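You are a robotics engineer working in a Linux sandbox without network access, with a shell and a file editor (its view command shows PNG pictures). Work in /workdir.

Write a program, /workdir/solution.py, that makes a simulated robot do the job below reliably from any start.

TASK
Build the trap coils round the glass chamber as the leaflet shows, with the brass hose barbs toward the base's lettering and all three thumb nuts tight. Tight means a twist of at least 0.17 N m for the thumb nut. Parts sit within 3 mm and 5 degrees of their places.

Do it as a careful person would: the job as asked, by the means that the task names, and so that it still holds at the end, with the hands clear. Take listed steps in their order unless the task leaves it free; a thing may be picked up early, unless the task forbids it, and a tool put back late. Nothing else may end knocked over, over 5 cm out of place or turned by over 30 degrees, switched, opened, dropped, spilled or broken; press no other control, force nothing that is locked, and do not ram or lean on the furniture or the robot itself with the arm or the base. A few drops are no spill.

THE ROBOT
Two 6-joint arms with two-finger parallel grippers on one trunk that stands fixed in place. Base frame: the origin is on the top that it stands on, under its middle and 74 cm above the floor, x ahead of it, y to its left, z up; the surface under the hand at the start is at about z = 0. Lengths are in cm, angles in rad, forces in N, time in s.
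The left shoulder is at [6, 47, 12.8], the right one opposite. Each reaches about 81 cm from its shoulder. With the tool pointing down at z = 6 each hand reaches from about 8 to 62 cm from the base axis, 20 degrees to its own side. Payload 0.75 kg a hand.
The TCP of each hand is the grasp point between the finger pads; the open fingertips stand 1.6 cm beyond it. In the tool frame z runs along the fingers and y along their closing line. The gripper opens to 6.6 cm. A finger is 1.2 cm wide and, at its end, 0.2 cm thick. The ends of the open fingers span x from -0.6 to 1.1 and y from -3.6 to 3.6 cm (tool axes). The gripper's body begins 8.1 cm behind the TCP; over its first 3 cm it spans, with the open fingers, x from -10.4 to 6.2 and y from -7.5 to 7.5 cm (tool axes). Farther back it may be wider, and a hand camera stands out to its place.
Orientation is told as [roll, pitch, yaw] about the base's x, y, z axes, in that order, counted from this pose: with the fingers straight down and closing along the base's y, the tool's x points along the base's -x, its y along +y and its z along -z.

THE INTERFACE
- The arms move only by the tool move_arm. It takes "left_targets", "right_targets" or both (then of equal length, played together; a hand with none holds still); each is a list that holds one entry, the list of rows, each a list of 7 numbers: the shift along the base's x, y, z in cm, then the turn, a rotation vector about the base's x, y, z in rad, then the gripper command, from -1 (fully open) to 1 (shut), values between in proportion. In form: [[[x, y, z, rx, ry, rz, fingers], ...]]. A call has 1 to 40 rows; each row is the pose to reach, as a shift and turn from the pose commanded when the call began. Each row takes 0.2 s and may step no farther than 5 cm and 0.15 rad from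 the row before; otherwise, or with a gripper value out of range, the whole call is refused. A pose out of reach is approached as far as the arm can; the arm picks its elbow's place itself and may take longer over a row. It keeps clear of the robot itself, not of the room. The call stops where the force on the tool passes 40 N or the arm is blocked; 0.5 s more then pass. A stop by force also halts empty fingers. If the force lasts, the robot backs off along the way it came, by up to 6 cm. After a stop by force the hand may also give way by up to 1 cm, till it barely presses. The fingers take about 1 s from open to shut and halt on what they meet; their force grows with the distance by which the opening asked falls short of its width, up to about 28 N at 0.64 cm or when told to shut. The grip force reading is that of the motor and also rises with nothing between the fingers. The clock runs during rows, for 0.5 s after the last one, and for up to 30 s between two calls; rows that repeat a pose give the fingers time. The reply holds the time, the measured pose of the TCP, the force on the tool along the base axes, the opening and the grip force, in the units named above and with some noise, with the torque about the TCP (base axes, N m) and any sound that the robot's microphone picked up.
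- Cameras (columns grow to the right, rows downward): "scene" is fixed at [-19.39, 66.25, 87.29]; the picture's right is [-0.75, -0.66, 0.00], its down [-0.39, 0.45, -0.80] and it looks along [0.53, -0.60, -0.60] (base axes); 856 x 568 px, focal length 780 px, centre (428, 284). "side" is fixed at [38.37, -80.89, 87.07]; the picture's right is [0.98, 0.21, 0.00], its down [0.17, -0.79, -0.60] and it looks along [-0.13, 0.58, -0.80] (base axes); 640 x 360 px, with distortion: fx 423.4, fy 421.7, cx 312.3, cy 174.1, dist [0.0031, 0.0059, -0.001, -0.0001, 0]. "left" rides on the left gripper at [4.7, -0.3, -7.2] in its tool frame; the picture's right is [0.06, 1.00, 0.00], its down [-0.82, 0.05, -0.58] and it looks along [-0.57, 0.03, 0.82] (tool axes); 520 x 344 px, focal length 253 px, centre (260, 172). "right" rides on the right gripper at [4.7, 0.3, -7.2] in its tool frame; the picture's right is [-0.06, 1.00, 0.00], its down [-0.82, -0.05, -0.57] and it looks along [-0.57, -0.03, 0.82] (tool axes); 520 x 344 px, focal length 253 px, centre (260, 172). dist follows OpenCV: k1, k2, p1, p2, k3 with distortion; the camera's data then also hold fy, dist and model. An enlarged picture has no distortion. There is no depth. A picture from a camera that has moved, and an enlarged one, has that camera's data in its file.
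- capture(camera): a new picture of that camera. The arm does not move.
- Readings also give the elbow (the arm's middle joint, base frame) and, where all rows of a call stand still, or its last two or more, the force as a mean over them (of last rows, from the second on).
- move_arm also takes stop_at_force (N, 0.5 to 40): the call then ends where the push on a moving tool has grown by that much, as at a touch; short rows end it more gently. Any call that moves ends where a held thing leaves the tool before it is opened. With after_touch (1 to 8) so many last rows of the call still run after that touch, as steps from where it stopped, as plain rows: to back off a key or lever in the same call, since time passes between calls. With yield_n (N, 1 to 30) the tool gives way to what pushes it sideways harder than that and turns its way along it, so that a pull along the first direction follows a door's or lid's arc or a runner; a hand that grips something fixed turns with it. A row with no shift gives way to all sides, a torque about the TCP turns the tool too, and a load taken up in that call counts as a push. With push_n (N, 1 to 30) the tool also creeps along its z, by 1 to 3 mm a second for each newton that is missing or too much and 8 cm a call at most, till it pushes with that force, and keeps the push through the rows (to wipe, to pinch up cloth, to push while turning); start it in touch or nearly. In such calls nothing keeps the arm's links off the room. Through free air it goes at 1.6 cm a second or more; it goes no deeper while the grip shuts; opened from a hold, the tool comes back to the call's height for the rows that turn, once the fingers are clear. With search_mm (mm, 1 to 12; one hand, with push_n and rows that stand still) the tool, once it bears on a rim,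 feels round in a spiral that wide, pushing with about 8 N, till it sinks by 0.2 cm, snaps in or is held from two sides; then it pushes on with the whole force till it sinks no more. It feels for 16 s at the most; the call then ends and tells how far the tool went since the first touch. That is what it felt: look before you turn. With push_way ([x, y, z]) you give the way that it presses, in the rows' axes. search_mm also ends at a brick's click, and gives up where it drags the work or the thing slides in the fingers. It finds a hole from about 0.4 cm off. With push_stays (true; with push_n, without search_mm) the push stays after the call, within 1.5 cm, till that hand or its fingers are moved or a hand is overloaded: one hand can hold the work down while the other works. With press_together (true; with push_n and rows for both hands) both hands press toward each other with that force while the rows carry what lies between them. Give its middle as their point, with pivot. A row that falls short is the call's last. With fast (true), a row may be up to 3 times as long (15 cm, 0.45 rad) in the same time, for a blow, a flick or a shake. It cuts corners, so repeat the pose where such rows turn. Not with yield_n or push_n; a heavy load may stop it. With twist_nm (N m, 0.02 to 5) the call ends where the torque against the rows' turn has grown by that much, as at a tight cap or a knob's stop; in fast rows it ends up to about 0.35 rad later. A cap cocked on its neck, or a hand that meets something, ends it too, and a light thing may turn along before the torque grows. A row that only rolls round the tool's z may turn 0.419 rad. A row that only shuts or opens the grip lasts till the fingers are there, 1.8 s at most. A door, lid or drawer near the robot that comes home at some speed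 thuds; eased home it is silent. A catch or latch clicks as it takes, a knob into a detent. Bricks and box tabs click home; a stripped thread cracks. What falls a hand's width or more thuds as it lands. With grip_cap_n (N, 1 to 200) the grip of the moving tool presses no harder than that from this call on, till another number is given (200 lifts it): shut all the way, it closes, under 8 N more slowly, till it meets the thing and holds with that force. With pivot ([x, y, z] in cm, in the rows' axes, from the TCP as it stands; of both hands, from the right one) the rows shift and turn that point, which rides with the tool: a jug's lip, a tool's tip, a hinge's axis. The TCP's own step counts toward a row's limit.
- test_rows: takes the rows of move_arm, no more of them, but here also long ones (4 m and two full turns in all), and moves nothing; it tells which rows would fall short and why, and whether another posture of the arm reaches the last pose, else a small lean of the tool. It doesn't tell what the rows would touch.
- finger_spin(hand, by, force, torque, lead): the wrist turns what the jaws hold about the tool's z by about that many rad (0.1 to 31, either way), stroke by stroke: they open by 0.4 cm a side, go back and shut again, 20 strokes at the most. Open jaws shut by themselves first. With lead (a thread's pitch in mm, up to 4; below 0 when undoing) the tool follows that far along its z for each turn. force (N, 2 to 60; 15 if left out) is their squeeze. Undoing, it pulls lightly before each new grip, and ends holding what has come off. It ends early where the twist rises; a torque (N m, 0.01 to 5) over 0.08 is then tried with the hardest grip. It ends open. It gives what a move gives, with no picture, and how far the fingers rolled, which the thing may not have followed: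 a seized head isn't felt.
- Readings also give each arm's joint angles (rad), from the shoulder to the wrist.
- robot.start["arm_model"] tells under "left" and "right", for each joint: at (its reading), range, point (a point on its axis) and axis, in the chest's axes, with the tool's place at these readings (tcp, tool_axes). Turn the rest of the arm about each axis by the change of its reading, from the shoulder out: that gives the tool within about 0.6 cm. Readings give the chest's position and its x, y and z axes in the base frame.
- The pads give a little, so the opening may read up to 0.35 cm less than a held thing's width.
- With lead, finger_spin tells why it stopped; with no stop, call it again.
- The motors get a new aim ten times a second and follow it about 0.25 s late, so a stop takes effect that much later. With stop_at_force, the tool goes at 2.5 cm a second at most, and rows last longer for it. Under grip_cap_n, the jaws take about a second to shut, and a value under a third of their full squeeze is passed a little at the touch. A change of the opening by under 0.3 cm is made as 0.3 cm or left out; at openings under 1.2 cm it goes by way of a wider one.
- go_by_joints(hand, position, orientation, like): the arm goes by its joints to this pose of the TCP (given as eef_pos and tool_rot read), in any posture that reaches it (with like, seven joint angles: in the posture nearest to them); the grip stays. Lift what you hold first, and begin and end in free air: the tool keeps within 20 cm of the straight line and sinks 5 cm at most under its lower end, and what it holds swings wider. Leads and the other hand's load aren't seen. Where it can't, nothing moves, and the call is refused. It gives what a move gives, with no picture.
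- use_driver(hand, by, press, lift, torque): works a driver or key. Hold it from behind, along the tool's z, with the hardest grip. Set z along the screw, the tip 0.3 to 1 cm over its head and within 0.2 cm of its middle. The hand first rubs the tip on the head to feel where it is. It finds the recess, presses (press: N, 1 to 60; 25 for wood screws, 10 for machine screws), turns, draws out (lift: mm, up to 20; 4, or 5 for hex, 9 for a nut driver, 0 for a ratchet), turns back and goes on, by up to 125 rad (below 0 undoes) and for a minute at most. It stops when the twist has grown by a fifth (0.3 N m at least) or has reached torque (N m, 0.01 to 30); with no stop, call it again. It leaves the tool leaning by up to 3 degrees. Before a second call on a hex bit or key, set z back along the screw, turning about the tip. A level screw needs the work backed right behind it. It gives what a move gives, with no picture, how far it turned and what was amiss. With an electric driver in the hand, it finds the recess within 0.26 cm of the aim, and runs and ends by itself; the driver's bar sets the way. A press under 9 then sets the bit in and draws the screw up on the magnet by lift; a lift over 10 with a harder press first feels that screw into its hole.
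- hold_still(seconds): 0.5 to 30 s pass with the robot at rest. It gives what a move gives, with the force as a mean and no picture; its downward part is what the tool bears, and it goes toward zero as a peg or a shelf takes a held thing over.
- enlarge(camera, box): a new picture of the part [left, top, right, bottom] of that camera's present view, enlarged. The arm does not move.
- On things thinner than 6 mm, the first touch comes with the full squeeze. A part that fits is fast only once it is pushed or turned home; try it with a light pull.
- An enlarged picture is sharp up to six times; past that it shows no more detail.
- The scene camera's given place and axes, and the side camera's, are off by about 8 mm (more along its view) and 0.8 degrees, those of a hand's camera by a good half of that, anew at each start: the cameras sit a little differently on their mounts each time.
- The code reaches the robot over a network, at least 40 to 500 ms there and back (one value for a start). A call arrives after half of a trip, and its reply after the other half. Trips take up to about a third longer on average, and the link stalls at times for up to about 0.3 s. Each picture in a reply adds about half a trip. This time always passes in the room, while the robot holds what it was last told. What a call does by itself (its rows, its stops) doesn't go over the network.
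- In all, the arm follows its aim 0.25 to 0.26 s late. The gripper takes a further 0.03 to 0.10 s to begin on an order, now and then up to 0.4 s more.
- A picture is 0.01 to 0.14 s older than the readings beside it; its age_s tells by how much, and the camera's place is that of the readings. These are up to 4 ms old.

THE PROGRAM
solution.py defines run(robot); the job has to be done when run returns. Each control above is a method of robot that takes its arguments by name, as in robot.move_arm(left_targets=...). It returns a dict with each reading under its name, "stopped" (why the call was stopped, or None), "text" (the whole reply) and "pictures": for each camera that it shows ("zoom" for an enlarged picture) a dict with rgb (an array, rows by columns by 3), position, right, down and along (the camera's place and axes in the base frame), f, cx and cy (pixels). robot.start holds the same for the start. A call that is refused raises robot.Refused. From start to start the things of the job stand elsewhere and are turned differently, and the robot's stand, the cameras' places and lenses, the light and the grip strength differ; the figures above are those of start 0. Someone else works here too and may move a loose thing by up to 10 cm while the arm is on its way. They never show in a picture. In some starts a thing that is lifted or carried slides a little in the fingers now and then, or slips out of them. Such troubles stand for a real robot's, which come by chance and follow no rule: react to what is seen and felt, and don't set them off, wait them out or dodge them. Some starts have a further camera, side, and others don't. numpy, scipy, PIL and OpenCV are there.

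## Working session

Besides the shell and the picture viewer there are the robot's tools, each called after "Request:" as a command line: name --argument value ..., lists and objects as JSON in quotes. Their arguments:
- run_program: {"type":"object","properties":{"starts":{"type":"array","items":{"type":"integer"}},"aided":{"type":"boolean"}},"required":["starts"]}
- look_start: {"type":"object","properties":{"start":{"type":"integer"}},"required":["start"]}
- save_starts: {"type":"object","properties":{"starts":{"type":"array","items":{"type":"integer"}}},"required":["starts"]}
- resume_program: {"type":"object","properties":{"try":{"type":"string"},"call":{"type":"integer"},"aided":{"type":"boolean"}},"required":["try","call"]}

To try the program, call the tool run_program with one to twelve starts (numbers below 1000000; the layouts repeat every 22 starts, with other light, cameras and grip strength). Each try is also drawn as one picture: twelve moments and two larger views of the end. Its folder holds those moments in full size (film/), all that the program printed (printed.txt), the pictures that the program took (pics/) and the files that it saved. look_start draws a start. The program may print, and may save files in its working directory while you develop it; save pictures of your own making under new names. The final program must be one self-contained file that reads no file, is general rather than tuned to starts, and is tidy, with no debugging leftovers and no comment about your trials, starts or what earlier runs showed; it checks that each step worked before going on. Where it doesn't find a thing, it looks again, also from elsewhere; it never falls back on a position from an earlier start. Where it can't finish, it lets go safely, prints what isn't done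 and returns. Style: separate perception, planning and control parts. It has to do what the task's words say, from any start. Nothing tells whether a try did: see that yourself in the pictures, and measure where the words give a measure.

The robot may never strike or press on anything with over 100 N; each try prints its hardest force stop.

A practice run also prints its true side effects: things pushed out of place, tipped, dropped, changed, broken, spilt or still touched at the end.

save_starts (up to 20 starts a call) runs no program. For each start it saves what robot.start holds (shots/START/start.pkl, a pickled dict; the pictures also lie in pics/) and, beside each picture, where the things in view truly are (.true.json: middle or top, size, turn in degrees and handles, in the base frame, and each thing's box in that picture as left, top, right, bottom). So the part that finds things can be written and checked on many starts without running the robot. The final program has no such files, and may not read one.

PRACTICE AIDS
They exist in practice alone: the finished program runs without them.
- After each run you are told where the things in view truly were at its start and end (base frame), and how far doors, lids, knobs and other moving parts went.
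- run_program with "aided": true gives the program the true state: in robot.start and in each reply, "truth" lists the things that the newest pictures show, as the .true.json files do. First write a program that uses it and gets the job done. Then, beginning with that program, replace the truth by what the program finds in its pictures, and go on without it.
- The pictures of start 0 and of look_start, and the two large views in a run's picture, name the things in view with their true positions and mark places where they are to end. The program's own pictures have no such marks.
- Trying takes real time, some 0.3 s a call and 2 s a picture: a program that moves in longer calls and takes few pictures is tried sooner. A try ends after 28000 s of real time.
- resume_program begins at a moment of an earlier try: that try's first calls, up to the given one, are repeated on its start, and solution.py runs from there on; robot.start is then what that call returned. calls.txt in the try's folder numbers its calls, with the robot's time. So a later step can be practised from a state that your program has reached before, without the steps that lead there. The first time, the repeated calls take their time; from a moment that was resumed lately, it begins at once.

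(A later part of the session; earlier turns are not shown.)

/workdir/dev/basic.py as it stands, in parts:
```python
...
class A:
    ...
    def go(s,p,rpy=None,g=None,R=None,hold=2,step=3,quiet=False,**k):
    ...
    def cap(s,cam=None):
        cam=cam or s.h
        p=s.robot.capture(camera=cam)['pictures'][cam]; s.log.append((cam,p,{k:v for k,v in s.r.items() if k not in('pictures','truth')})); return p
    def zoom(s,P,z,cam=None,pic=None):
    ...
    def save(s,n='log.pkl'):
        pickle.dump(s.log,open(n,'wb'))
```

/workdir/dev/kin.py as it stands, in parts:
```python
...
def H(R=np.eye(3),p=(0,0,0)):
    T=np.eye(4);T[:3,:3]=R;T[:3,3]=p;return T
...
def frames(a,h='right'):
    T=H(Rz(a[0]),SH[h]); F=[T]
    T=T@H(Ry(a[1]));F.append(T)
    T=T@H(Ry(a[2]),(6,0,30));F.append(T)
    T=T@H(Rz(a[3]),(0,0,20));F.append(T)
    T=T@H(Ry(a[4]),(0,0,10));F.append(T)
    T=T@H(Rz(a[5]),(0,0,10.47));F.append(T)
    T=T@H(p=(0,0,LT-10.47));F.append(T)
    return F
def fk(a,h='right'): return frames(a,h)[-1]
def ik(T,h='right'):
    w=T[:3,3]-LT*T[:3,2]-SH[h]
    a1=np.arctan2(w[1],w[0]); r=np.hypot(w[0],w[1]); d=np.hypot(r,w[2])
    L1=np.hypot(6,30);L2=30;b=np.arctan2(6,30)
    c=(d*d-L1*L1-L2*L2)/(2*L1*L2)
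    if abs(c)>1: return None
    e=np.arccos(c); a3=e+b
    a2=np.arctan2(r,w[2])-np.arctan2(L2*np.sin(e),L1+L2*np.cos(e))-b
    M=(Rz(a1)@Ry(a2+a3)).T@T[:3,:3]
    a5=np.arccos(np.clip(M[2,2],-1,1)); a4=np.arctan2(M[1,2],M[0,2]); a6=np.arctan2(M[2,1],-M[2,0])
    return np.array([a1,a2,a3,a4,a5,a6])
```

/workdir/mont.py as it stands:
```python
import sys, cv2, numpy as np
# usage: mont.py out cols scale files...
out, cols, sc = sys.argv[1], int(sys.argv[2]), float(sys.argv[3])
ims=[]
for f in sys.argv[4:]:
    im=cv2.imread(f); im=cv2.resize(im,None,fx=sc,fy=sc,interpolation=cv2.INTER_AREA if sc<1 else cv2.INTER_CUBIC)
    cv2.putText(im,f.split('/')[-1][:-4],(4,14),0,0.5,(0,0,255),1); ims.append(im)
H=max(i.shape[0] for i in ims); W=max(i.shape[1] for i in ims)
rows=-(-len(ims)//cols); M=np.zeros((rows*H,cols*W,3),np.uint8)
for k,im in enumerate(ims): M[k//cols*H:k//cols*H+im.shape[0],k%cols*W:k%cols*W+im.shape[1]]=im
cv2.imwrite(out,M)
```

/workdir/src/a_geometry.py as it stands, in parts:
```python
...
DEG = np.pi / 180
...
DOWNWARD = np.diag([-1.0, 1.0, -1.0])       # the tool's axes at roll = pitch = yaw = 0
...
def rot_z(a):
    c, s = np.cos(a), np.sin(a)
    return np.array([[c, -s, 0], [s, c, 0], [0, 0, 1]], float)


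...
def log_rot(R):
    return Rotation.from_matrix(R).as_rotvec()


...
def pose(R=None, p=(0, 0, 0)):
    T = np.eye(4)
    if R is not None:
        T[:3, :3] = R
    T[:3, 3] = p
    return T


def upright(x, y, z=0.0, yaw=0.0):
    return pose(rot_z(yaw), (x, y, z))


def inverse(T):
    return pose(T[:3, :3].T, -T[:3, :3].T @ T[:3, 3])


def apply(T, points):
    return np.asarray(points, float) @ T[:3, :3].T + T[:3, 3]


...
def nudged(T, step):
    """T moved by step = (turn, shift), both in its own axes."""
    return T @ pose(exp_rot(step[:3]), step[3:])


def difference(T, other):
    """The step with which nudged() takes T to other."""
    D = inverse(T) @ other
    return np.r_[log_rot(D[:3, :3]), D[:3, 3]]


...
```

```bash
cd /workdir; cat > /tmp/t3.py <<'EOF'
exec(open('/workdir/dev/geo.py').read())
sys.path.insert(0,'/workdir/dev'); import kin
np.set_printoptions(precision=3,suppress=True,linewidth=170)
par,D=pickle.load(open('/tmp/cal.pkl','rb'))
def tool(r): return pose(Rotation.from_euler('xyz',r['right_tool_rot']).as_matrix()@DOWNWARD,r['right_eef_pos'])
for s in range(3):
    d=[(r,cam,T) for (ss,r,cam),T in D if ss==s]
    Q=np.array([kin.ik(tool(r)) for r,_,_ in d]); QC=np.array([kin.ik(r['cmd']) for r,_,_ in d])
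    QR=np.array([np.array(r['right_joint angles'])[[0,1,3,4,5,6]] for r,_,_ in d])
    print('ik-read',np.median(Q-QR,0),np.std(Q-QR,0))
    print('cmd-read',np.mean(QC-Q,0),np.std(QC-Q,0))
    M=[inverse(tool(r))@cam for r,cam,_ in d]; M0=M[0]; print('mount',M0[:3,3],np.std([difference(M0,m) for m in M],0))
    CB=[inverse(cam)@T for _,cam,T in d]  # base in camera
    def grav(q):
        F=kin.frames(q); ms=[(1,(0,0,15),.8),(2,(0,0,10),.32),(3,(0,0,5),.41),(4,(0,0,5),.12),(5,(-1,0,0),.6)]
        ax=[2,1,1,2,1,2]; tau=np.zeros(6)
        for k,c,m in ms:
            P=apply(F[k],c)
            for j in range(k+1): tau[j]+=np.cross(P-F[j][:3,3],[0,0,-9.81*m])@F[j][:3,ax[j]]/100
        return tau
    G=np.array([grav(q) for q in Q])
    def res(x,mode):
        B=upright(35+x[0],-18+x[1],1+x[2],0); Mx=nudged(M0,x[4:10]); out=[]
        for q,qc,g,cb in zip(Q,QC,G,CB):
            dq=x[10:16].copy()
            if mode>=1: dq+=x[16:22]*g
            if mode>=2: dq+=x[22:28]*np.tanh(g/.05)
            if mode>=3: dq+=x[28:34]*(qc-q)
            Tt=kin.fk(q+dq)
            Tv=B@rot4(x[3])@inverse(cb)@inverse(Mx)
            out.append(np.r_[log_rot(Tv[:3,:3]@Tt[:3,:3].T)*20,Tv[:3,3]-Tt[:3,3]])
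        return np.array(out)
    rot4=lambda a:pose(rot_z(a))
    for mode in range(4):
        sig=np.r_[[3,3,.3,.1],[.01]*3,[.5]*3,[.05]*6,[.05]*6,[.03]*6,[1]*6]
        r=least_squares(lambda x:np.r_[res(x,mode).ravel()/.05,x/sig],np.zeros(34),loss='soft_l1')
        R=res(r.x,mode); x=r.x
        print(mode,'resid deg/cm',R[:,:3].std(0)/20/DEG,R[:,3:].std(0),'base',x[:4],'mount',x[4:7]/DEG,x[7:10]);print('     off',x[10:16]/DEG,'comp',x[16:22]/DEG,'play',x[22:28]/DEG,'cmd',x[28:34])
    print('G range',G.min(0),G.max(0))
EOF
time python3 /tmp/t3.py
```

```text
ik-read [-0.    -0.002  0.002 -0.    -0.     0.001] [0.001 0.001 0.001 0.001 0.001 0.001]
cmd-read [ 0.003 -0.008 -0.004 -0.003 -0.007  0.001] [0.008 0.011 0.012 0.012 0.012 0.009]
mount [ 4.71   0.225 -7.064] [0.001 0.001 0.001 0.028 0.025 0.016]
0 resid deg/cm [0.15  0.159 0.099] [0.043 0.05  0.092] base [ 0.296 -0.26   0.088  0.005] mount [-0.366  0.526  0.18 ] [ 0.497 -0.482 -0.301]
     off [-0.305 -0.41  -0.203  2.484 -1.916 -1.183] comp [0. 0. 0. 0. 0. 0.] play [0. 0. 0. 0. 0. 0.] cmd [0. 0. 0. 0. 0. 0.]
1 resid deg/cm [0.141 0.159 0.097] [0.043 0.05  0.091] base [ 0.273 -0.285  0.037  0.005] mount [-0.371  0.527  0.18 ] [ 0.496 -0.512 -0.251]
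     off [-0.314 -0.528  0.461  2.492 -1.906 -1.183] comp [ 0.     0.01  -0.176  0.445  0.333 -0.539] play [0. 0. 0. 0. 0. 0.] cmd [0. 0. 0. 0. 0. 0.]
2 resid deg/cm [0.142 0.157 0.097] [0.042 0.05  0.091] base [ 0.246 -0.257  0.041  0.006] mount [-0.372  0.523  0.179] [ 0.495 -0.512 -0.252]
     off [-0.26  -0.389  0.317  2.494 -1.899 -1.189] comp [ 0.     0.011 -0.17   0.62  -0.124 -0.008] play [-0.    -0.139  0.114 -0.025  0.054 -0.059] cmd [0. 0. 0. 0. 0. 0.]
3 resid deg/cm [0.141 0.14  0.09 ] [0.043 0.046 0.086] base [ 0.191 -0.228  0.069  0.008] mount [-0.451  0.584  0.198] [ 0.497 -0.504 -0.256]
     off [-0.181 -0.453  0.551  2.497 -1.819 -1.176] comp [ 0.     0.02  -0.261  0.775  0.011 -0.009] play [-0.    -0.162  0.196 -0.027  0.043 -0.065] cmd [ 0.077 -0.045  0.017  0.154  0.055  0.005]
G range [ 0.     2.095  3.227 -0.326 -0.182 -0.011] [0.    6.589 3.691 0.216 0.253 0.018]
ik-read [-0.    -0.002  0.002 -0.    -0.001  0.001] [0.001 0.001 0.001 0.001 0.001 0.001]
cmd-read [-0.002 -0.007 -0.002  0.001 -0.007 -0.002] [0.008 0.011 0.012 0.013 0.012 0.01 ]
mount [ 4.724  0.284 -7.125] [0.001 0.001 0.001 0.027 0.029 0.022]
0 resid deg/cm [0.071 0.062 0.053] [0.026 0.028 0.03 ] base [ 0.142 -0.4    0.056  0.009] mount [0.032 0.43  0.158] [-0.195  0.474 -0.735]
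     off [ 0.106 -0.081 -0.16   1.153 -1.64  -4.006] comp [0. 0. 0. 0. 0. 0.] play [0. 0. 0. 0. 0. 0.] cmd [0. 0. 0. 0. 0. 0.]
1 resid deg/cm [0.068 0.063 0.054] [0.026 0.026 0.028] base [ 0.146 -0.365  0.038  0.01 ] mount [0.025 0.424 0.155] [-0.194  0.473 -0.729]
     off [ 0.137  0.069 -0.11   1.156 -1.646 -4.016] comp [-0.    -0.019 -0.028  0.042 -0.053 -0.26 ] play [0. 0. 0. 0. 0. 0.] cmd [0. 0. 0. 0. 0. 0.]
2 resid deg/cm [0.067 0.063 0.054] [0.026 0.026 0.028] base [ 0.146 -0.366  0.038  0.009] mount [0.025 0.423 0.155] [-0.194  0.473 -0.73 ]
     off [ 0.135  0.048 -0.08   1.156 -1.648 -4.015] comp [-0.    -0.019 -0.027 -0.054 -0.133 -0.001] play [-0.     0.017 -0.029  0.014  0.009 -0.033] cmd [0. 0. 0. 0. 0. 0.]
3 resid deg/cm [0.069 0.062 0.054] [0.026 0.025 0.027] base [ 0.148 -0.369  0.03   0.009] mount [-0.003  0.423  0.155] [-0.193  0.472 -0.721]
     off [ 0.131  0.053 -0.13   1.155 -1.635 -4.016] comp [-0.    -0.019 -0.007  0.013 -0.158 -0.004] play [-0.     0.019 -0.047  0.01   0.012 -0.056] cmd [ 0.005  0.016  0.002  0.032  0.014 -0.003]
G range [ 0.     2.092  3.233 -0.331 -0.176 -0.012] [0.    7.321 3.691 0.217 0.252 0.018]
ik-read [-0.    -0.002  0.002  0.    -0.001  0.001] [0.001 0.001 0.001 0.001 0.001 0.001]
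cmd-read [ 0.001 -0.009 -0.002 -0.001 -0.006  0.001] [0.008 0.01  0.011 0.012 0.01  0.008]
mount [ 4.728  0.316 -7.123] [0.001 0.001 0.001 0.018 0.021 0.018]
0 resid deg/cm [0.105 0.078 0.069] [0.032 0.026 0.041] base [-0.526 -0.355  0.018  0.008] mount [0.199 0.161 0.015] [ 0.153  0.218 -0.059]
     off [-0.181  0.087 -0.587  2.057  0.997 -1.824] comp [0. 0. 0. 0. 0. 0.] play [0. 0. 0. 0. 0. 0.] cmd [0. 0. 0. 0. 0. 0.]
1 resid deg/cm [0.099 0.081 0.066] [0.032 0.025 0.041] base [-0.539 -0.365  0.002  0.008] mount [0.192 0.157 0.012] [ 0.153  0.205 -0.04 ]
     off [-0.181  0.088  0.29   2.062  1.012 -1.83 ] comp [-0.    -0.006 -0.252  0.205  0.312  1.345] play [0. 0. 0. 0. 0. 0.] cmd [0. 0. 0. 0. 0. 0.]
2 resid deg/cm [0.1   0.081 0.064] [0.032 0.024 0.041] base [-0.536 -0.365  0.01   0.008] mount [0.193 0.156 0.011] [ 0.153  0.205 -0.042]
     off [-0.184  0.067  0.186  2.062  1.026 -1.833] comp [-0.    -0.006 -0.247  0.393  0.21   0.016] play [-0.     0.024  0.067 -0.028  0.012  0.158] cmd [0. 0. 0. 0. 0. 0.]
3 resid deg/cm [0.1   0.08  0.064] [0.032 0.024 0.041] base [-0.544 -0.367  0.018  0.008] mount [0.168 0.165 0.017] [ 0.154  0.208 -0.041]
     off [-0.18   0.051  0.289  2.063  1.046 -1.832] comp [ 0.    -0.005 -0.286  0.431  0.244  0.016] play [ 0.     0.018  0.104 -0.028  0.009  0.143] cmd [ 0.015 -0.01   0.008  0.043  0.013  0.002]
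G range [ 0.     2.088  3.226 -0.329 -0.181 -0.011] [0.    6.621 3.692 0.214 0.254 0.018]
real	1m8.119s
user	1m20.978s
sys	0m0.091s
```

```bash
cd /workdir; cat > solution.py <<'EOF'
import sys; sys.path.insert(0,'/workdir/dev')
from basic import *
from kin import *
np.set_printoptions(precision=2,suppress=True,linewidth=170)
def run(robot):
    out=open('out.txt','w')
    a=A(robot)
    a.go([25,-20,22],[0,0,0],quiet=True)
    sc=a.cap('scene')
    a.go([22,-20,12],[0,0.25,0],quiet=True)
    for g in (-1,0,.5,1):
        a.go(a.p,g=g,hold=6,quiet=True); a.cap(); a.zoom(a.p,2); print(g,a.r['right_gripper_width'],file=out)
    for yaw,g in ((-.7,-1),(.87,-1),(.87,1),(2.44,0)):
        a.go([22,-20,14],[0,0,yaw],g=g,hold=5,quiet=True); a.zoom([22,-20,22],4,'scene',sc); a.zoom([22,-20,22],4,'side',robot.start['pictures']['side'])
    a.save()
    a.go([35,-18,18],[0,0,0],quiet=True)
    def goq(qs,hold=0):
        rows=[]
        for q in list(qs)+[qs[-1]]*hold:
            T=fk(q); rows.append([float(x) for x in list(T[:3,3]-a.p)+list(Rot.from_matrix(T[:3,:3]@a.R.T).as_rotvec())+[a.g]])
        a.r=robot.move_arm(right_targets=[rows]); a.p,a.R=T[:3,3],T[:3,:3]
        return meas(a.r)
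    def meas(r):
        p,R=pose(r); return ik(H(R,p))
    q0=ik(H(a.R,a.p))
    print('ramp',file=out)
    for k in list(range(0,31,3))+list(range(27,-31,-3))+list(range(-27,1,3)):
        q=goq([q0+k*1e-3]); print(k,(q-q0)*1e3,a.r['clock'],file=out)
    print('creep',file=out)
    q=goq([q0+.03]);print((q-q0)*1e3,file=out)
    for i in range(5):
        r=robot.hold_still(seconds=.5*2**i);print((meas(r)-q0)*1e3,file=out)
    print('dither',file=out)
    for rep,amp,n in ((1,.04,16),(2,.03,16),(2,.02,12),(3,.02,12)):
      for st in (1,-1):
        goq([q0+st*.04]*2)
        qs=[q0+st*(-1)**i*amp*(1-i/n) for i in range(1,n+1) for _ in range(rep)]
        q=goq(qs); print(rep,amp,n,st,(q-q0)*1e3,file=out)
    print('steps',file=out)
    for k in (20,-20,15,-15,12,-12,40,-40,100,-100,0):
        q=goq([q0+k*1e-3]); q2=goq([q0+k*1e-3]);print(k,k-(q-q0)*1e3,k-(q2-q0)*1e3,file=out)
EOF
```

```text
(no output)
```

Request:
run_program --starts '[0]'

```text
start 0: the program crashed; ended at 90 s after 81 calls; force stops 0; side effects: none; picture: runs/006_start0/film.png
truly, at the start (base frame, cm): cooling plate middle [16.7, -11.2, 0.5], turned 150.0 degrees; magnet coil middle [38.4, -2.9, 0.9], turned 172.0 degrees; cooling plate middle [16.4, -30.9, 0.5], turned -80.0 degrees; magnet coil middle [45.2, -34.7, 0.9], turned -90.0 degrees; glass trap chamber middle [30.7, -27.0, 3.5], turned -97.0 degrees; spacer middle [41.4, 5.7, 1.8], turned 166.0 degrees; spacer middle [49.5, 6.9, 1.8], turned -164.0 degrees; spacer middle [49.6, -16.7, 1.8], turned 144.0 degrees; thumb nut middle [49.7, -48.7, 0.7], turned 9.0 degrees; thumb nut middle [36.6, -38.2, 0.7], turned 102.0 degrees; thumb nut middle [55.6, -47.1, 0.7], turned 87.0 degrees; heater sleeve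 middle [35.8, 47.8, 2.9], turned -90.0 degrees; narrow shield tube middle [45.8, 50.3, 4.5], turned -90.0 degrees; wide shield lid middle [28.8, 57.3, 0.8], turned -90.0 degrees; vapour cell middle [27.3, 22.8, 2.5], turned -90.0 degrees; copper solenoid middle [36.8, 21.8, 3.8], turned -90.0 degrees
truly, at the end (base frame, cm): cooling plate middle [16.7, -11.2, 0.5], turned 150.0 degrees; magnet coil middle [38.4, -2.9, 0.9], turned 172.0 degrees; cooling plate middle [16.4, -30.9, 0.5], turned -80.0 degrees; magnet coil middle [45.2, -34.7, 0.9], turned -90.0 degrees; glass trap chamber middle [30.7, -27.0, 3.5], turned -97.0 degrees; spacer middle [41.4, 5.7, 1.8], turned 166.0 degrees; spacer middle [49.5, 6.9, 1.8], turned -164.0 degrees; spacer middle [49.6, -16.7, 1.8], turned 144.0 degrees; thumb nut middle [49.7, -48.7, 0.7], turned 9.0 degrees; thumb nut middle [36.6, -38.2, 0.7], turned 102.0 degrees; thumb nut middle [55.6, -47.1, 0.7], turned 87.0 degrees; heater sleeve middle [35.8, 47.8, 2.9], turned -90.0 degrees; leaflet middle [62.5, -18.0, 13.3], turned -90.0 degrees; narrow shield tube middle [45.8, 50.3, 4.5], turned -90.0 degrees; wide shield lid middle [28.8, 57.3, 0.8], turned -90.0 degrees; vapour cell middle [27.3, 22.8, 2.5], turned -90.0 degrees
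Traceback (most recent call last):
  File "solution.py", line 38, in run
    q=goq(qs); print(rep,amp,n,st,(q-q0)*1e3,file=out)
  File "solution.py", line 21, in goq
    a.r=robot.move_arm(right_targets=[rows]); a.p,a.R=T[:3,3],T[:3,:3]
        ~~~~~~~~~~~~~~^^^^^^^^^^^^^^^^^^^^^^
Refused: row 1 steps farther than a row can; nothing moved
```

```bash
cd /workdir/runs/006_start0; cat out.txt; cd pics; ls *.png | tr '\n' ' '
```

```text
-1 6.6
0 3.29
0.5 1.71
1 0.0
ramp
0 [  9.09 -12.15  26.06  -3.59  -7.56  -4.48] 36.4
3 [ 8.01 -9.43 25.03  2.18 -7.84  4.73] 37.3
6 [ 8.81 -3.22 22.65  0.89 -3.17 10.64] 38.3
9 [ 8.28  0.25 24.73  8.08 -0.31  9.15] 39.1
12 [ 8.08  0.42 27.58  8.16 -0.51 10.89] 39.9
15 [ 8.22  7.37 25.7  13.23  6.4   9.23] 40.7
18 [15.39  7.96 28.36 13.68  7.26 18.25] 41.5
21 [15.67  8.92 33.84 18.98 11.29 19.62] 42.4
24 [20.72 11.77 35.61 18.17 15.07 26.5 ] 43.2
27 [21.68 13.87 40.24 24.22 16.62 27.4 ] 44.0
30 [27.14 17.31 43.91 24.78 16.47 31.44] 44.9
27 [27.87 19.95 43.43 25.09 17.07 34.  ] 45.7
24 [28.07 20.72 42.58 23.56 15.8  33.43] 46.5
21 [27.44 20.8  42.75 20.37  8.62 32.4 ] 47.4
18 [25.05 20.04 42.59 18.85 12.46 30.13] 48.2
15 [21.11 20.66 39.   14.83  9.23 26.94] 49.1
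12 [20.68 19.82 33.36 10.19  7.38 25.42] 49.9
9 [18.51 19.97 29.89  9.81  5.09 21.47] 50.7
6 [14.87 13.74 28.91  4.95 -4.55 16.85] 51.5
3 [11.46 13.1  29.06  4.04 -6.15 12.6 ] 52.4
0 [ 8.41 11.88 25.88  1.66 -9.48  7.99] 53.2
-3 [ 5.17  9.45 20.71 -1.36 -8.94  3.24] 54.0
-6 [ -1.54   7.41  17.36  -2.18 -12.76  -3.29] 54.8
-9 [ -5.5    5.71  11.95  -3.59 -14.15  -7.05] 55.7
-12 [ -6.05   1.7   10.15 -13.49 -18.32  -7.33] 56.5
-15 [ -8.68  -3.11  10.12 -16.23 -20.64 -10.65] 57.3
-18 [-12.69  -4.8    7.53 -16.74 -25.62 -14.67] 58.1
-21 [-16.73  -8.14   4.84 -17.2  -26.05 -19.77] 59.0
-24 [-19.8  -12.65   1.61 -23.92 -28.47 -24.18] 59.8
-27 [-20.19 -16.72  -0.9  -27.32 -31.13 -22.37] 60.6
-30 [-23.43 -18.54  -3.46 -28.23 -35.41 -27.71] 61.5
-27 [-24.83 -21.68  -3.42 -26.71 -36.5  -27.46] 62.3
-24 [-23.86 -21.49  -4.47 -28.48 -31.31 -23.22] 63.2
-21 [-24.58 -22.69  -0.58 -21.27 -35.27 -24.82] 64.0
-18 [-21.17 -21.63  -2.42 -17.5  -24.39 -19.73] 64.9
-15 [-17.5  -21.56   2.08 -17.74 -26.07 -15.92] 65.7
-12 [-14.85 -22.33   3.   -18.   -21.9  -11.18] 66.5
-9 [-13.92 -19.76   4.3  -12.49 -18.6   -8.77] 67.3
-6 [ -7.27 -14.95   4.25 -10.61 -12.66  -2.2 ] 68.2
-3 [ -6.39 -11.72   6.09  -6.39 -10.65  -0.73] 69.0
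0 [ -1.73 -10.14  12.26  -7.13 -10.6    1.09] 69.8
creep
[24.14 17.84 42.15 26.11 17.18 21.34]
[24.5  17.21 44.78 26.86 15.87 21.54]
[25.51 18.47 44.76 25.56 16.05 22.64]
[25.34 18.94 45.56 27.   16.17 22.21]
[25.85 19.5  46.62 27.11 17.35 22.59]
[26.37 19.83 49.32 26.5  16.45 23.04]
dither
000_left.png 000_right.png 000_scene.png 000_side.png 002_scene.png 005_right.png 006_right.png 007_zoom.png 010_right.png 011_right.png 012_zoom.png 014_right.png 015_right.png 016_zoom.png 019_right.png 020_right.png 021_zoom.png 023_zoom.png 024_zoom.png 027_zoom.png 028_zoom.png 030_zoom.png 031_zoom.png 034_zoom.png 035_zoom.png 
```

```bash
cd /workdir/runs/006_start0/pics; python3 /workdir/mont.py /tmp/a.png 4 1 006_right.png 011_right.png 015_right.png 020_right.png 007_zoom.png 012_zoom.png 016_zoom.png 021_zoom.png; python3 - <<'EOF'
import cv2,numpy as np
ims=[]
for f in ('023','027','030','034'):
    im=cv2.imread(f+'_zoom.png')[:,130:730]; ims.append(np.clip(255*(im/255.)**.7,0,255).astype(np.uint8))
cv2.imwrite('/tmp/b.png',np.hstack(ims))
EOF
```

```text
(no output)
```

View /tmp/a.png

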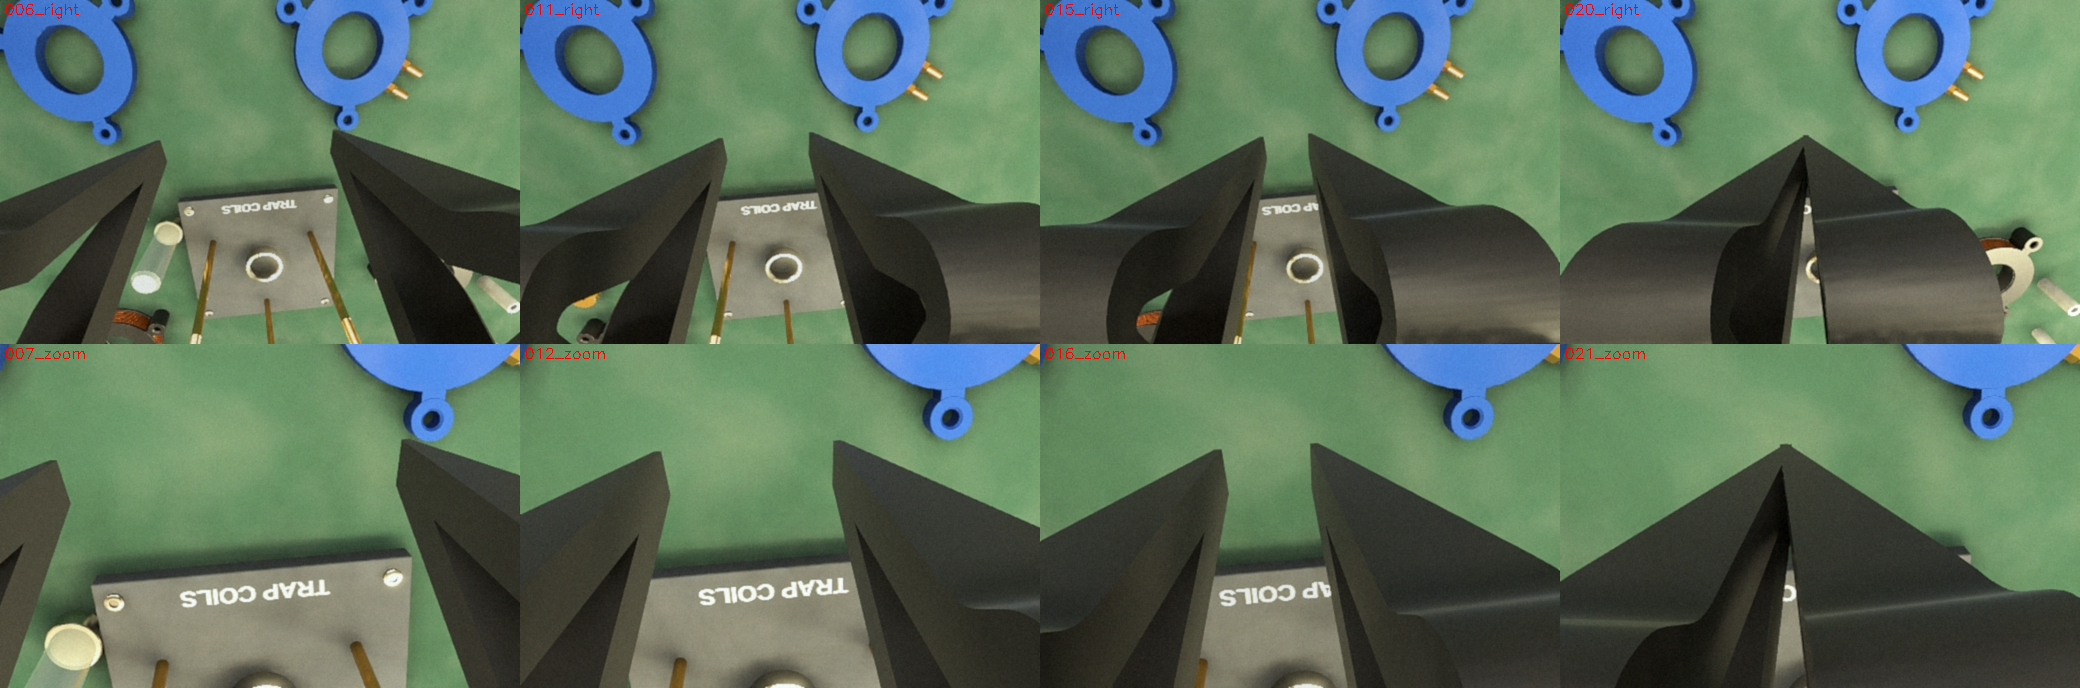

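View /tmp/b.png

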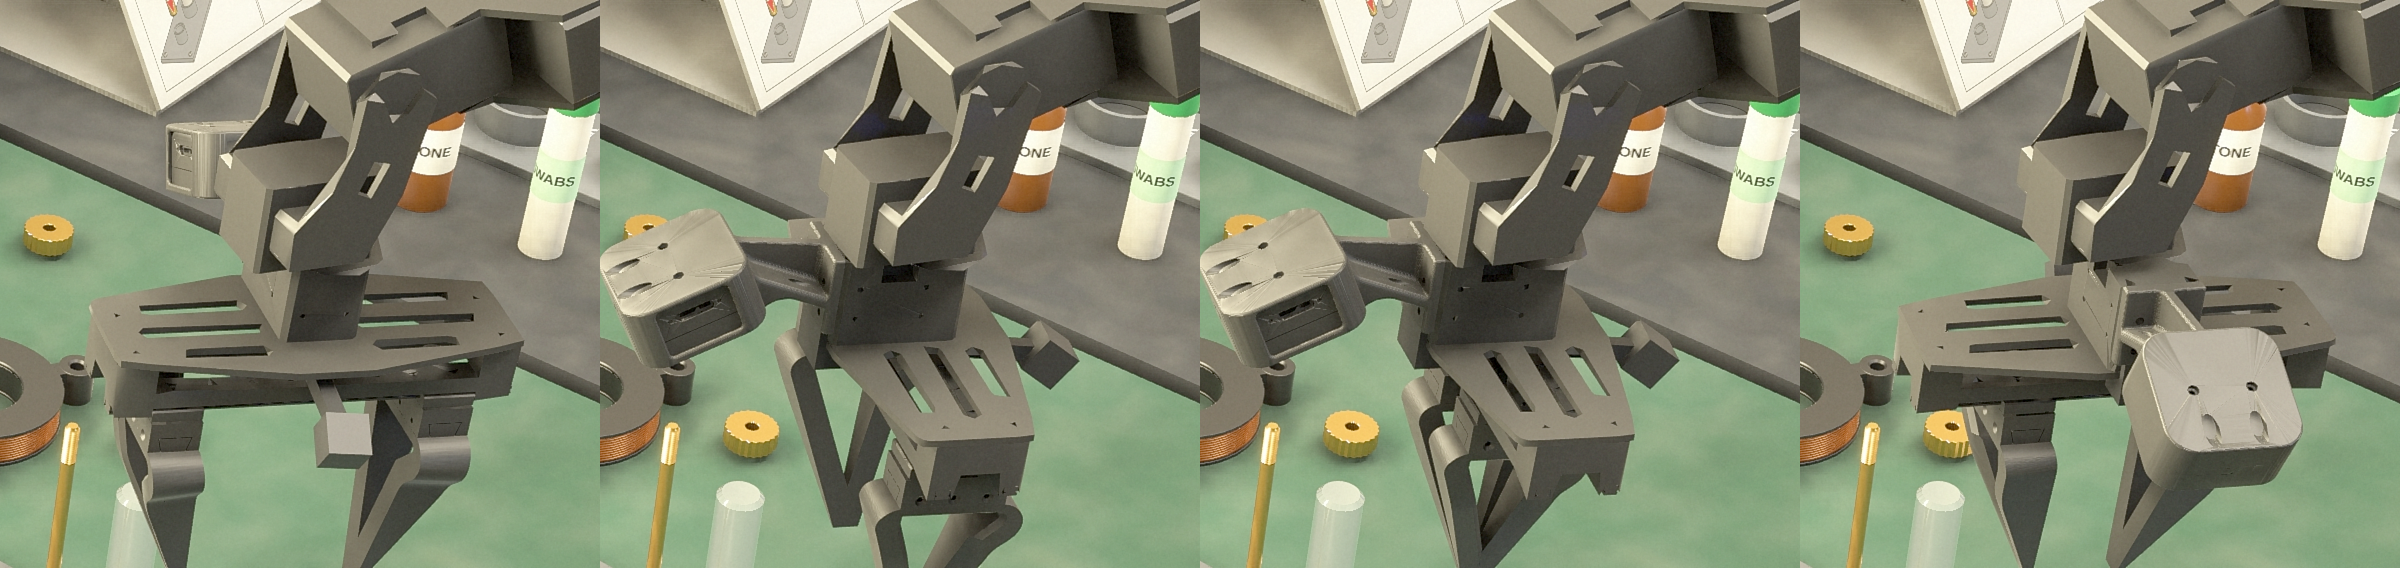

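```bash
cd /workdir; sed -i 's/(6,0,30)/(5.955,0,30)/; s/np.hypot(6,30)/np.hypot(5.955,30)/; s/np.arctan2(6,30)/np.arctan2(5.955,30)/' dev/kin.py; cat > solution.py <<'EOF'
import sys; sys.path.insert(0,'/workdir/dev')
from basic import *
from kin import *
np.set_printoptions(precision=1,suppress=True,linewidth=170)
def run(robot):
    out=open('out.txt','w')
    a=A(robot)
    a.go([35,-18,18],[0,0,0],quiet=True)
    def goq(qs,hold=0,**k):
        rows=[]
        for q in list(qs)+[qs[-1]]*hold:
            T=fk(q); rows.append([float(x) for x in list(T[:3,3]-a.p)+list(Rot.from_matrix(T[:3,:3]@a.R.T).as_rotvec())+[a.g]])
        a.r=robot.move_arm(right_targets=[rows],**k); a.p,a.R=T[:3,3],T[:3,:3]
        return meas(a.r)
    def meas(r):
        p,R=pose(r); return ik(H(R,p))
    q0=ik(H(a.R,a.p)); S=np.array([1,1,-1,1,1,1.])
    def show(*x): 
        q=meas(a.r); print(*x,(q-q0)*1e3,(fk(q)[:3,3]-fk(q0)[:3,3])*10,round(a.r['clock'],1),file=out,flush=True)
    for rep,amp,n in ((1,.04,16),(1,.03,24),(2,.03,16),(2,.02,12),(2,.02,6),(3,.02,12)):
      for st in (1,-1):
        goq([q0+st*S*.04]*2)
        qs=[q0+st*S*(-1)**i*amp*(1-i/n) for i in range(1,n+1) for _ in range(rep)]
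        goq(qs); show(rep,amp,n,st)
    def dith(): goq([q0+S*(-1)**i*.02*(1-i/12) for i in range(1,13) for _ in range(2)])
    a.g=0; goq([q0]*5); show('grip'); dith(); show('d')
    a.g=1; goq([q0]); show('grip'); dith(); show('d')
    a.r=robot.hold_still(seconds=10); show('hold'); dith(); show('d')
    a.go([35,-18,18],[0,0,2.4],quiet=True);a.go([35,-18,18],[0,0,0],quiet=True); dith(); show('turned')
    print('steps',file=out)
    for k in (20,-20,15,-15,12,-12,40,-40,0):
        q=goq([q0+S*k*1e-3]); q2=goq([q0+S*k*1e-3]);print(k,k-S*(q-q0)*1e3,k-S*(q2-q0)*1e3,file=out)
    print('noise',file=out)
    dith()
    for i in range(5):
        a.r=robot.hold_still(seconds=.5); show(a.r['right_joint angles']); p=a.cap(); print(p['position']*10,p['along']*1000,p['right']*1000,file=out)
EOF
```

```text
(no output)
```

Request:
run_program --starts '[0]'

```text
start 0: the program ran to its end; ended at 152 s after 63 calls; force stops 0; side effects: none; picture: runs/007_start0/film.png
truly, at the start (base frame, cm): cooling plate middle [16.7, -11.2, 0.5], turned 150.0 degrees; magnet coil middle [38.4, -2.9, 0.9], turned 172.0 degrees; cooling plate middle [16.4, -30.9, 0.5], turned -80.0 degrees; magnet coil middle [45.2, -34.7, 0.9], turned -90.0 degrees; glass trap chamber middle [30.7, -27.0, 3.5], turned -97.0 degrees; spacer middle [41.4, 5.7, 1.8], turned 166.0 degrees; spacer middle [49.5, 6.9, 1.8], turned -164.0 degrees; spacer middle [49.6, -16.7, 1.8], turned 144.0 degrees; thumb nut middle [49.7, -48.7, 0.7], turned 9.0 degrees; thumb nut middle [36.6, -38.2, 0.7], turned 102.0 degrees; thumb nut middle [55.6, -47.1, 0.7], turned 87.0 degrees; heater sleeve middle [35.8, 47.8, 2.9], turned -90.0 degrees; narrow shield tube middle [45.8, 50.3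, 4.5], turned -90.0 degrees; wide shield lid middle [28.8, 57.3, 0.8], turned -90.0 degrees; vapour cell middle [27.3, 22.8, 2.5], turned -90.0 degrees; copper solenoid middle [36.8, 21.8, 3.8], turned -90.0 degrees
truly, at the end (base frame, cm): cooling plate middle [16.7, -11.2, 0.5], turned 150.0 degrees; magnet coil middle [38.4, -2.9, 0.9], turned 172.0 degrees; cooling plate middle [16.4, -30.9, 0.5], turned -80.0 degrees; magnet coil middle [45.2, -34.7, 0.9], turned -90.0 degrees; glass trap chamber middle [30.7, -27.0, 3.5], turned -97.0 degrees; spacer middle [41.4, 5.7, 1.8], turned 166.0 degrees; spacer middle [49.5, 6.9, 1.8], turned -164.0 degrees; spacer middle [49.6, -16.7, 1.8], turned 144.0 degrees; thumb nut middle [49.7, -48.7, 0.7], turned 9.0 degrees; thumb nut middle [36.6, -38.2, 0.7], turned 102.0 degrees; thumb nut middle [55.6, -47.1, 0.7], turned 87.0 degrees; leaflet middle [62.5, -18.0, 13.3], turned -90.0 degrees; heater sleeve middle [35.8, 47.8, 2.9], turned -90.0 degrees; narrow shield tube middle [45.8, 50.3, 4.5], turned -90.0 degrees; wide shield lid middle [28.8, 57.3, 0.8], turned -90.0 degrees; vapour cell middle [27.3, 22.8, 2.5], turned -90.0 degrees
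```

```bash
cd /workdir/runs/007_start0; cat out.txt
```

```text
1 0.04 16 1 [ -0.9   1.8  14.7  -0.7 -10.1   1.2] [-0.6 -1.3 -5.1] 7.5
1 0.04 16 -1 [ 2.1  2.1 18.4 -2.8 -3.5  0.4] [-2.7 -2.3 -6.3] 12.3
1 0.03 24 1 [ 1.7  0.4 18.4  0.  -6.   3.7] [-2.7 -1.7 -5.6] 18.8
1 0.03 24 -1 [  0.9  -3.6  16.4  -0.7 -12.1   3. ] [-1.3 -1.  -3.4] 25.2
2 0.03 16 1 [ 3.3 -0.3 15.9 -0.7 -2.2  3.3] [-3.2 -1.5 -4.6] 33.5
2 0.03 16 -1 [  3.8   4.1  16.3   0.1 -10.4   5.7] [-2.2  0.  -6.5] 41.5
2 0.02 12 1 [ 1.  -2.7 21.1 -2.8 -8.6  5.3] [-2.3 -2.5 -5.2] 48.0
2 0.02 12 -1 [-0.9  3.  18.8 -3.5 -8.3  2.5] [-1.1 -2.6 -6.8] 54.4
2 0.02 6 1 [ 0.2 -2.9 21.5  0.  -8.7  3.1] [-2.5 -2.4 -5.2] 58.7
2 0.02 6 -1 [ 1.9 -0.8 16.5  0.  -8.7  3.9] [-2.1 -1.  -4.6] 62.7
3 0.02 12 1 [  0.9   0.5  17.2  -2.1 -12.7   1.1] [-1.  -1.1 -5.3] 71.5
3 0.02 12 -1 [ 2.6 -1.  19.1  1.5 -9.7  4.4] [-2.8 -0.9 -5.3] 80.4
grip [ 2.6 -1.  18.6  1.5 -9.1  4.4] [-2.8 -0.9 -5.1] 82.4
d [ 0.2  2.3 18.  -0.7 -8.3  0.2] [-1.7 -1.8 -6.3] 87.9
grip [ 0.3  2.5 17.4 -0.7 -7.9  0.4] [-1.7 -1.7 -6.2] 89.3
d [ 0.2  3.4 14.1  0.  -7.6  0.1] [-1.2 -1.1 -5.6] 94.7
hold [ 0.5  2.3 14.3 -1.4 -8.1  0.7] [-1.1 -1.2 -5.2] 105.3
d [ 2.4  3.3 15.  -0.7 -2.1  2.4] [-2.7 -1.5 -5.8] 110.8
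turned [ 0.3  0.1 20.4  0.  -7.8  3.3] [-2.4 -2.2 -6.1] 125.4
steps
20 [ 3.  11.3 26.   7.5 10.2  2.6] [ 2.9  9.  23.9  7.4 10.3  2.4]
-20 [  1.7 -15.5   6.7  -5.1   4.6  -3.4] [  1.7 -14.5   8.1  -2.9   5.8  -0.7]
15 [ 5.7 10.8 27.9  4.9 12.3  7. ] [ 4.7  9.4 26.   5.5  9.7  3.9]
-15 [ -2.5 -10.9   7.1  -2.1   0.4  -4.2] [ -1.6 -10.1   7.5  -0.    0.7  -3.6]
12 [ 2.8 16.7 32.6  5.5 14.5  5.6] [ 2.8 15.9 30.5  2.6 10.5  4. ]
-12 [-5.4 -8.7 11.8 -2.7  3.5 -8.6] [-5.1 -8.2 12.4 -2.7  3.7 -8.3]
40 [-0.8 15.7 29.   7.8 11.4  4.7] [-0.2 12.5 25.7  3.5  7.2  5.7]
-40 [  0.5 -13.    2.8  -5.2  -1.7  -4.4] [  0.8 -10.1   8.4  -3.1   3.3  -2.6]
0 [ 1.2  9.7 21.7  6.4  8.5  2.4] [ 0.9  9.3 20.8  6.4  8.   2.1]
noise
[0.787, 0.176, 0.0, 1.517, 0.0, 1.452, 0.787] [ 2.2 -2.  15.9  0.  -9.6  2.2] [-2.  -0.7 -3.9] 146.9
[ 300.9 -177.8  247.2] [ 571.   -38.5 -820.1] [ 61.7 998.1  -3.9]
[0.787, 0.176, 0.0, 1.517, 0.0, 1.452, 0.787] [ 2.2 -2.  15.9  0.  -9.6  2.2] [-2.  -0.7 -3.9] 148.3
[ 300.9 -177.8  247.1] [ 571.   -38.6 -820.1] [ 61.7 998.1  -4. ]
[0.787, 0.176, 0.0, 1.518, 0.0, 1.452, 0.787] [  2.1  -2.2  16.5   0.  -10.    2.1] [-2.  -0.8 -4. ] 149.6
[ 300.9 -177.9  247.1] [ 571.   -38.7 -820.1] [ 61.7 998.1  -4.1]
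[0.787, 0.176, 0.0, 1.518, 0.0, 1.452, 0.787] [  2.1  -2.2  16.5   0.  -10.    2.1] [-2.  -0.8 -4. ] 150.9
[ 300.9 -177.9  247.1] [ 571.   -38.8 -820.1] [ 61.8 998.1  -4.1]
[0.787, 0.176, 0.0, 1.518, 0.0, 1.452, 0.787] [  1.9  -2.5  16.8   0.  -10.1   1.9] [-2.  -0.9 -4. ] 152.3
[ 300.9 -178.   247.1] [ 571.   -38.8 -820.1] [ 61.8 998.1  -4.2]
```

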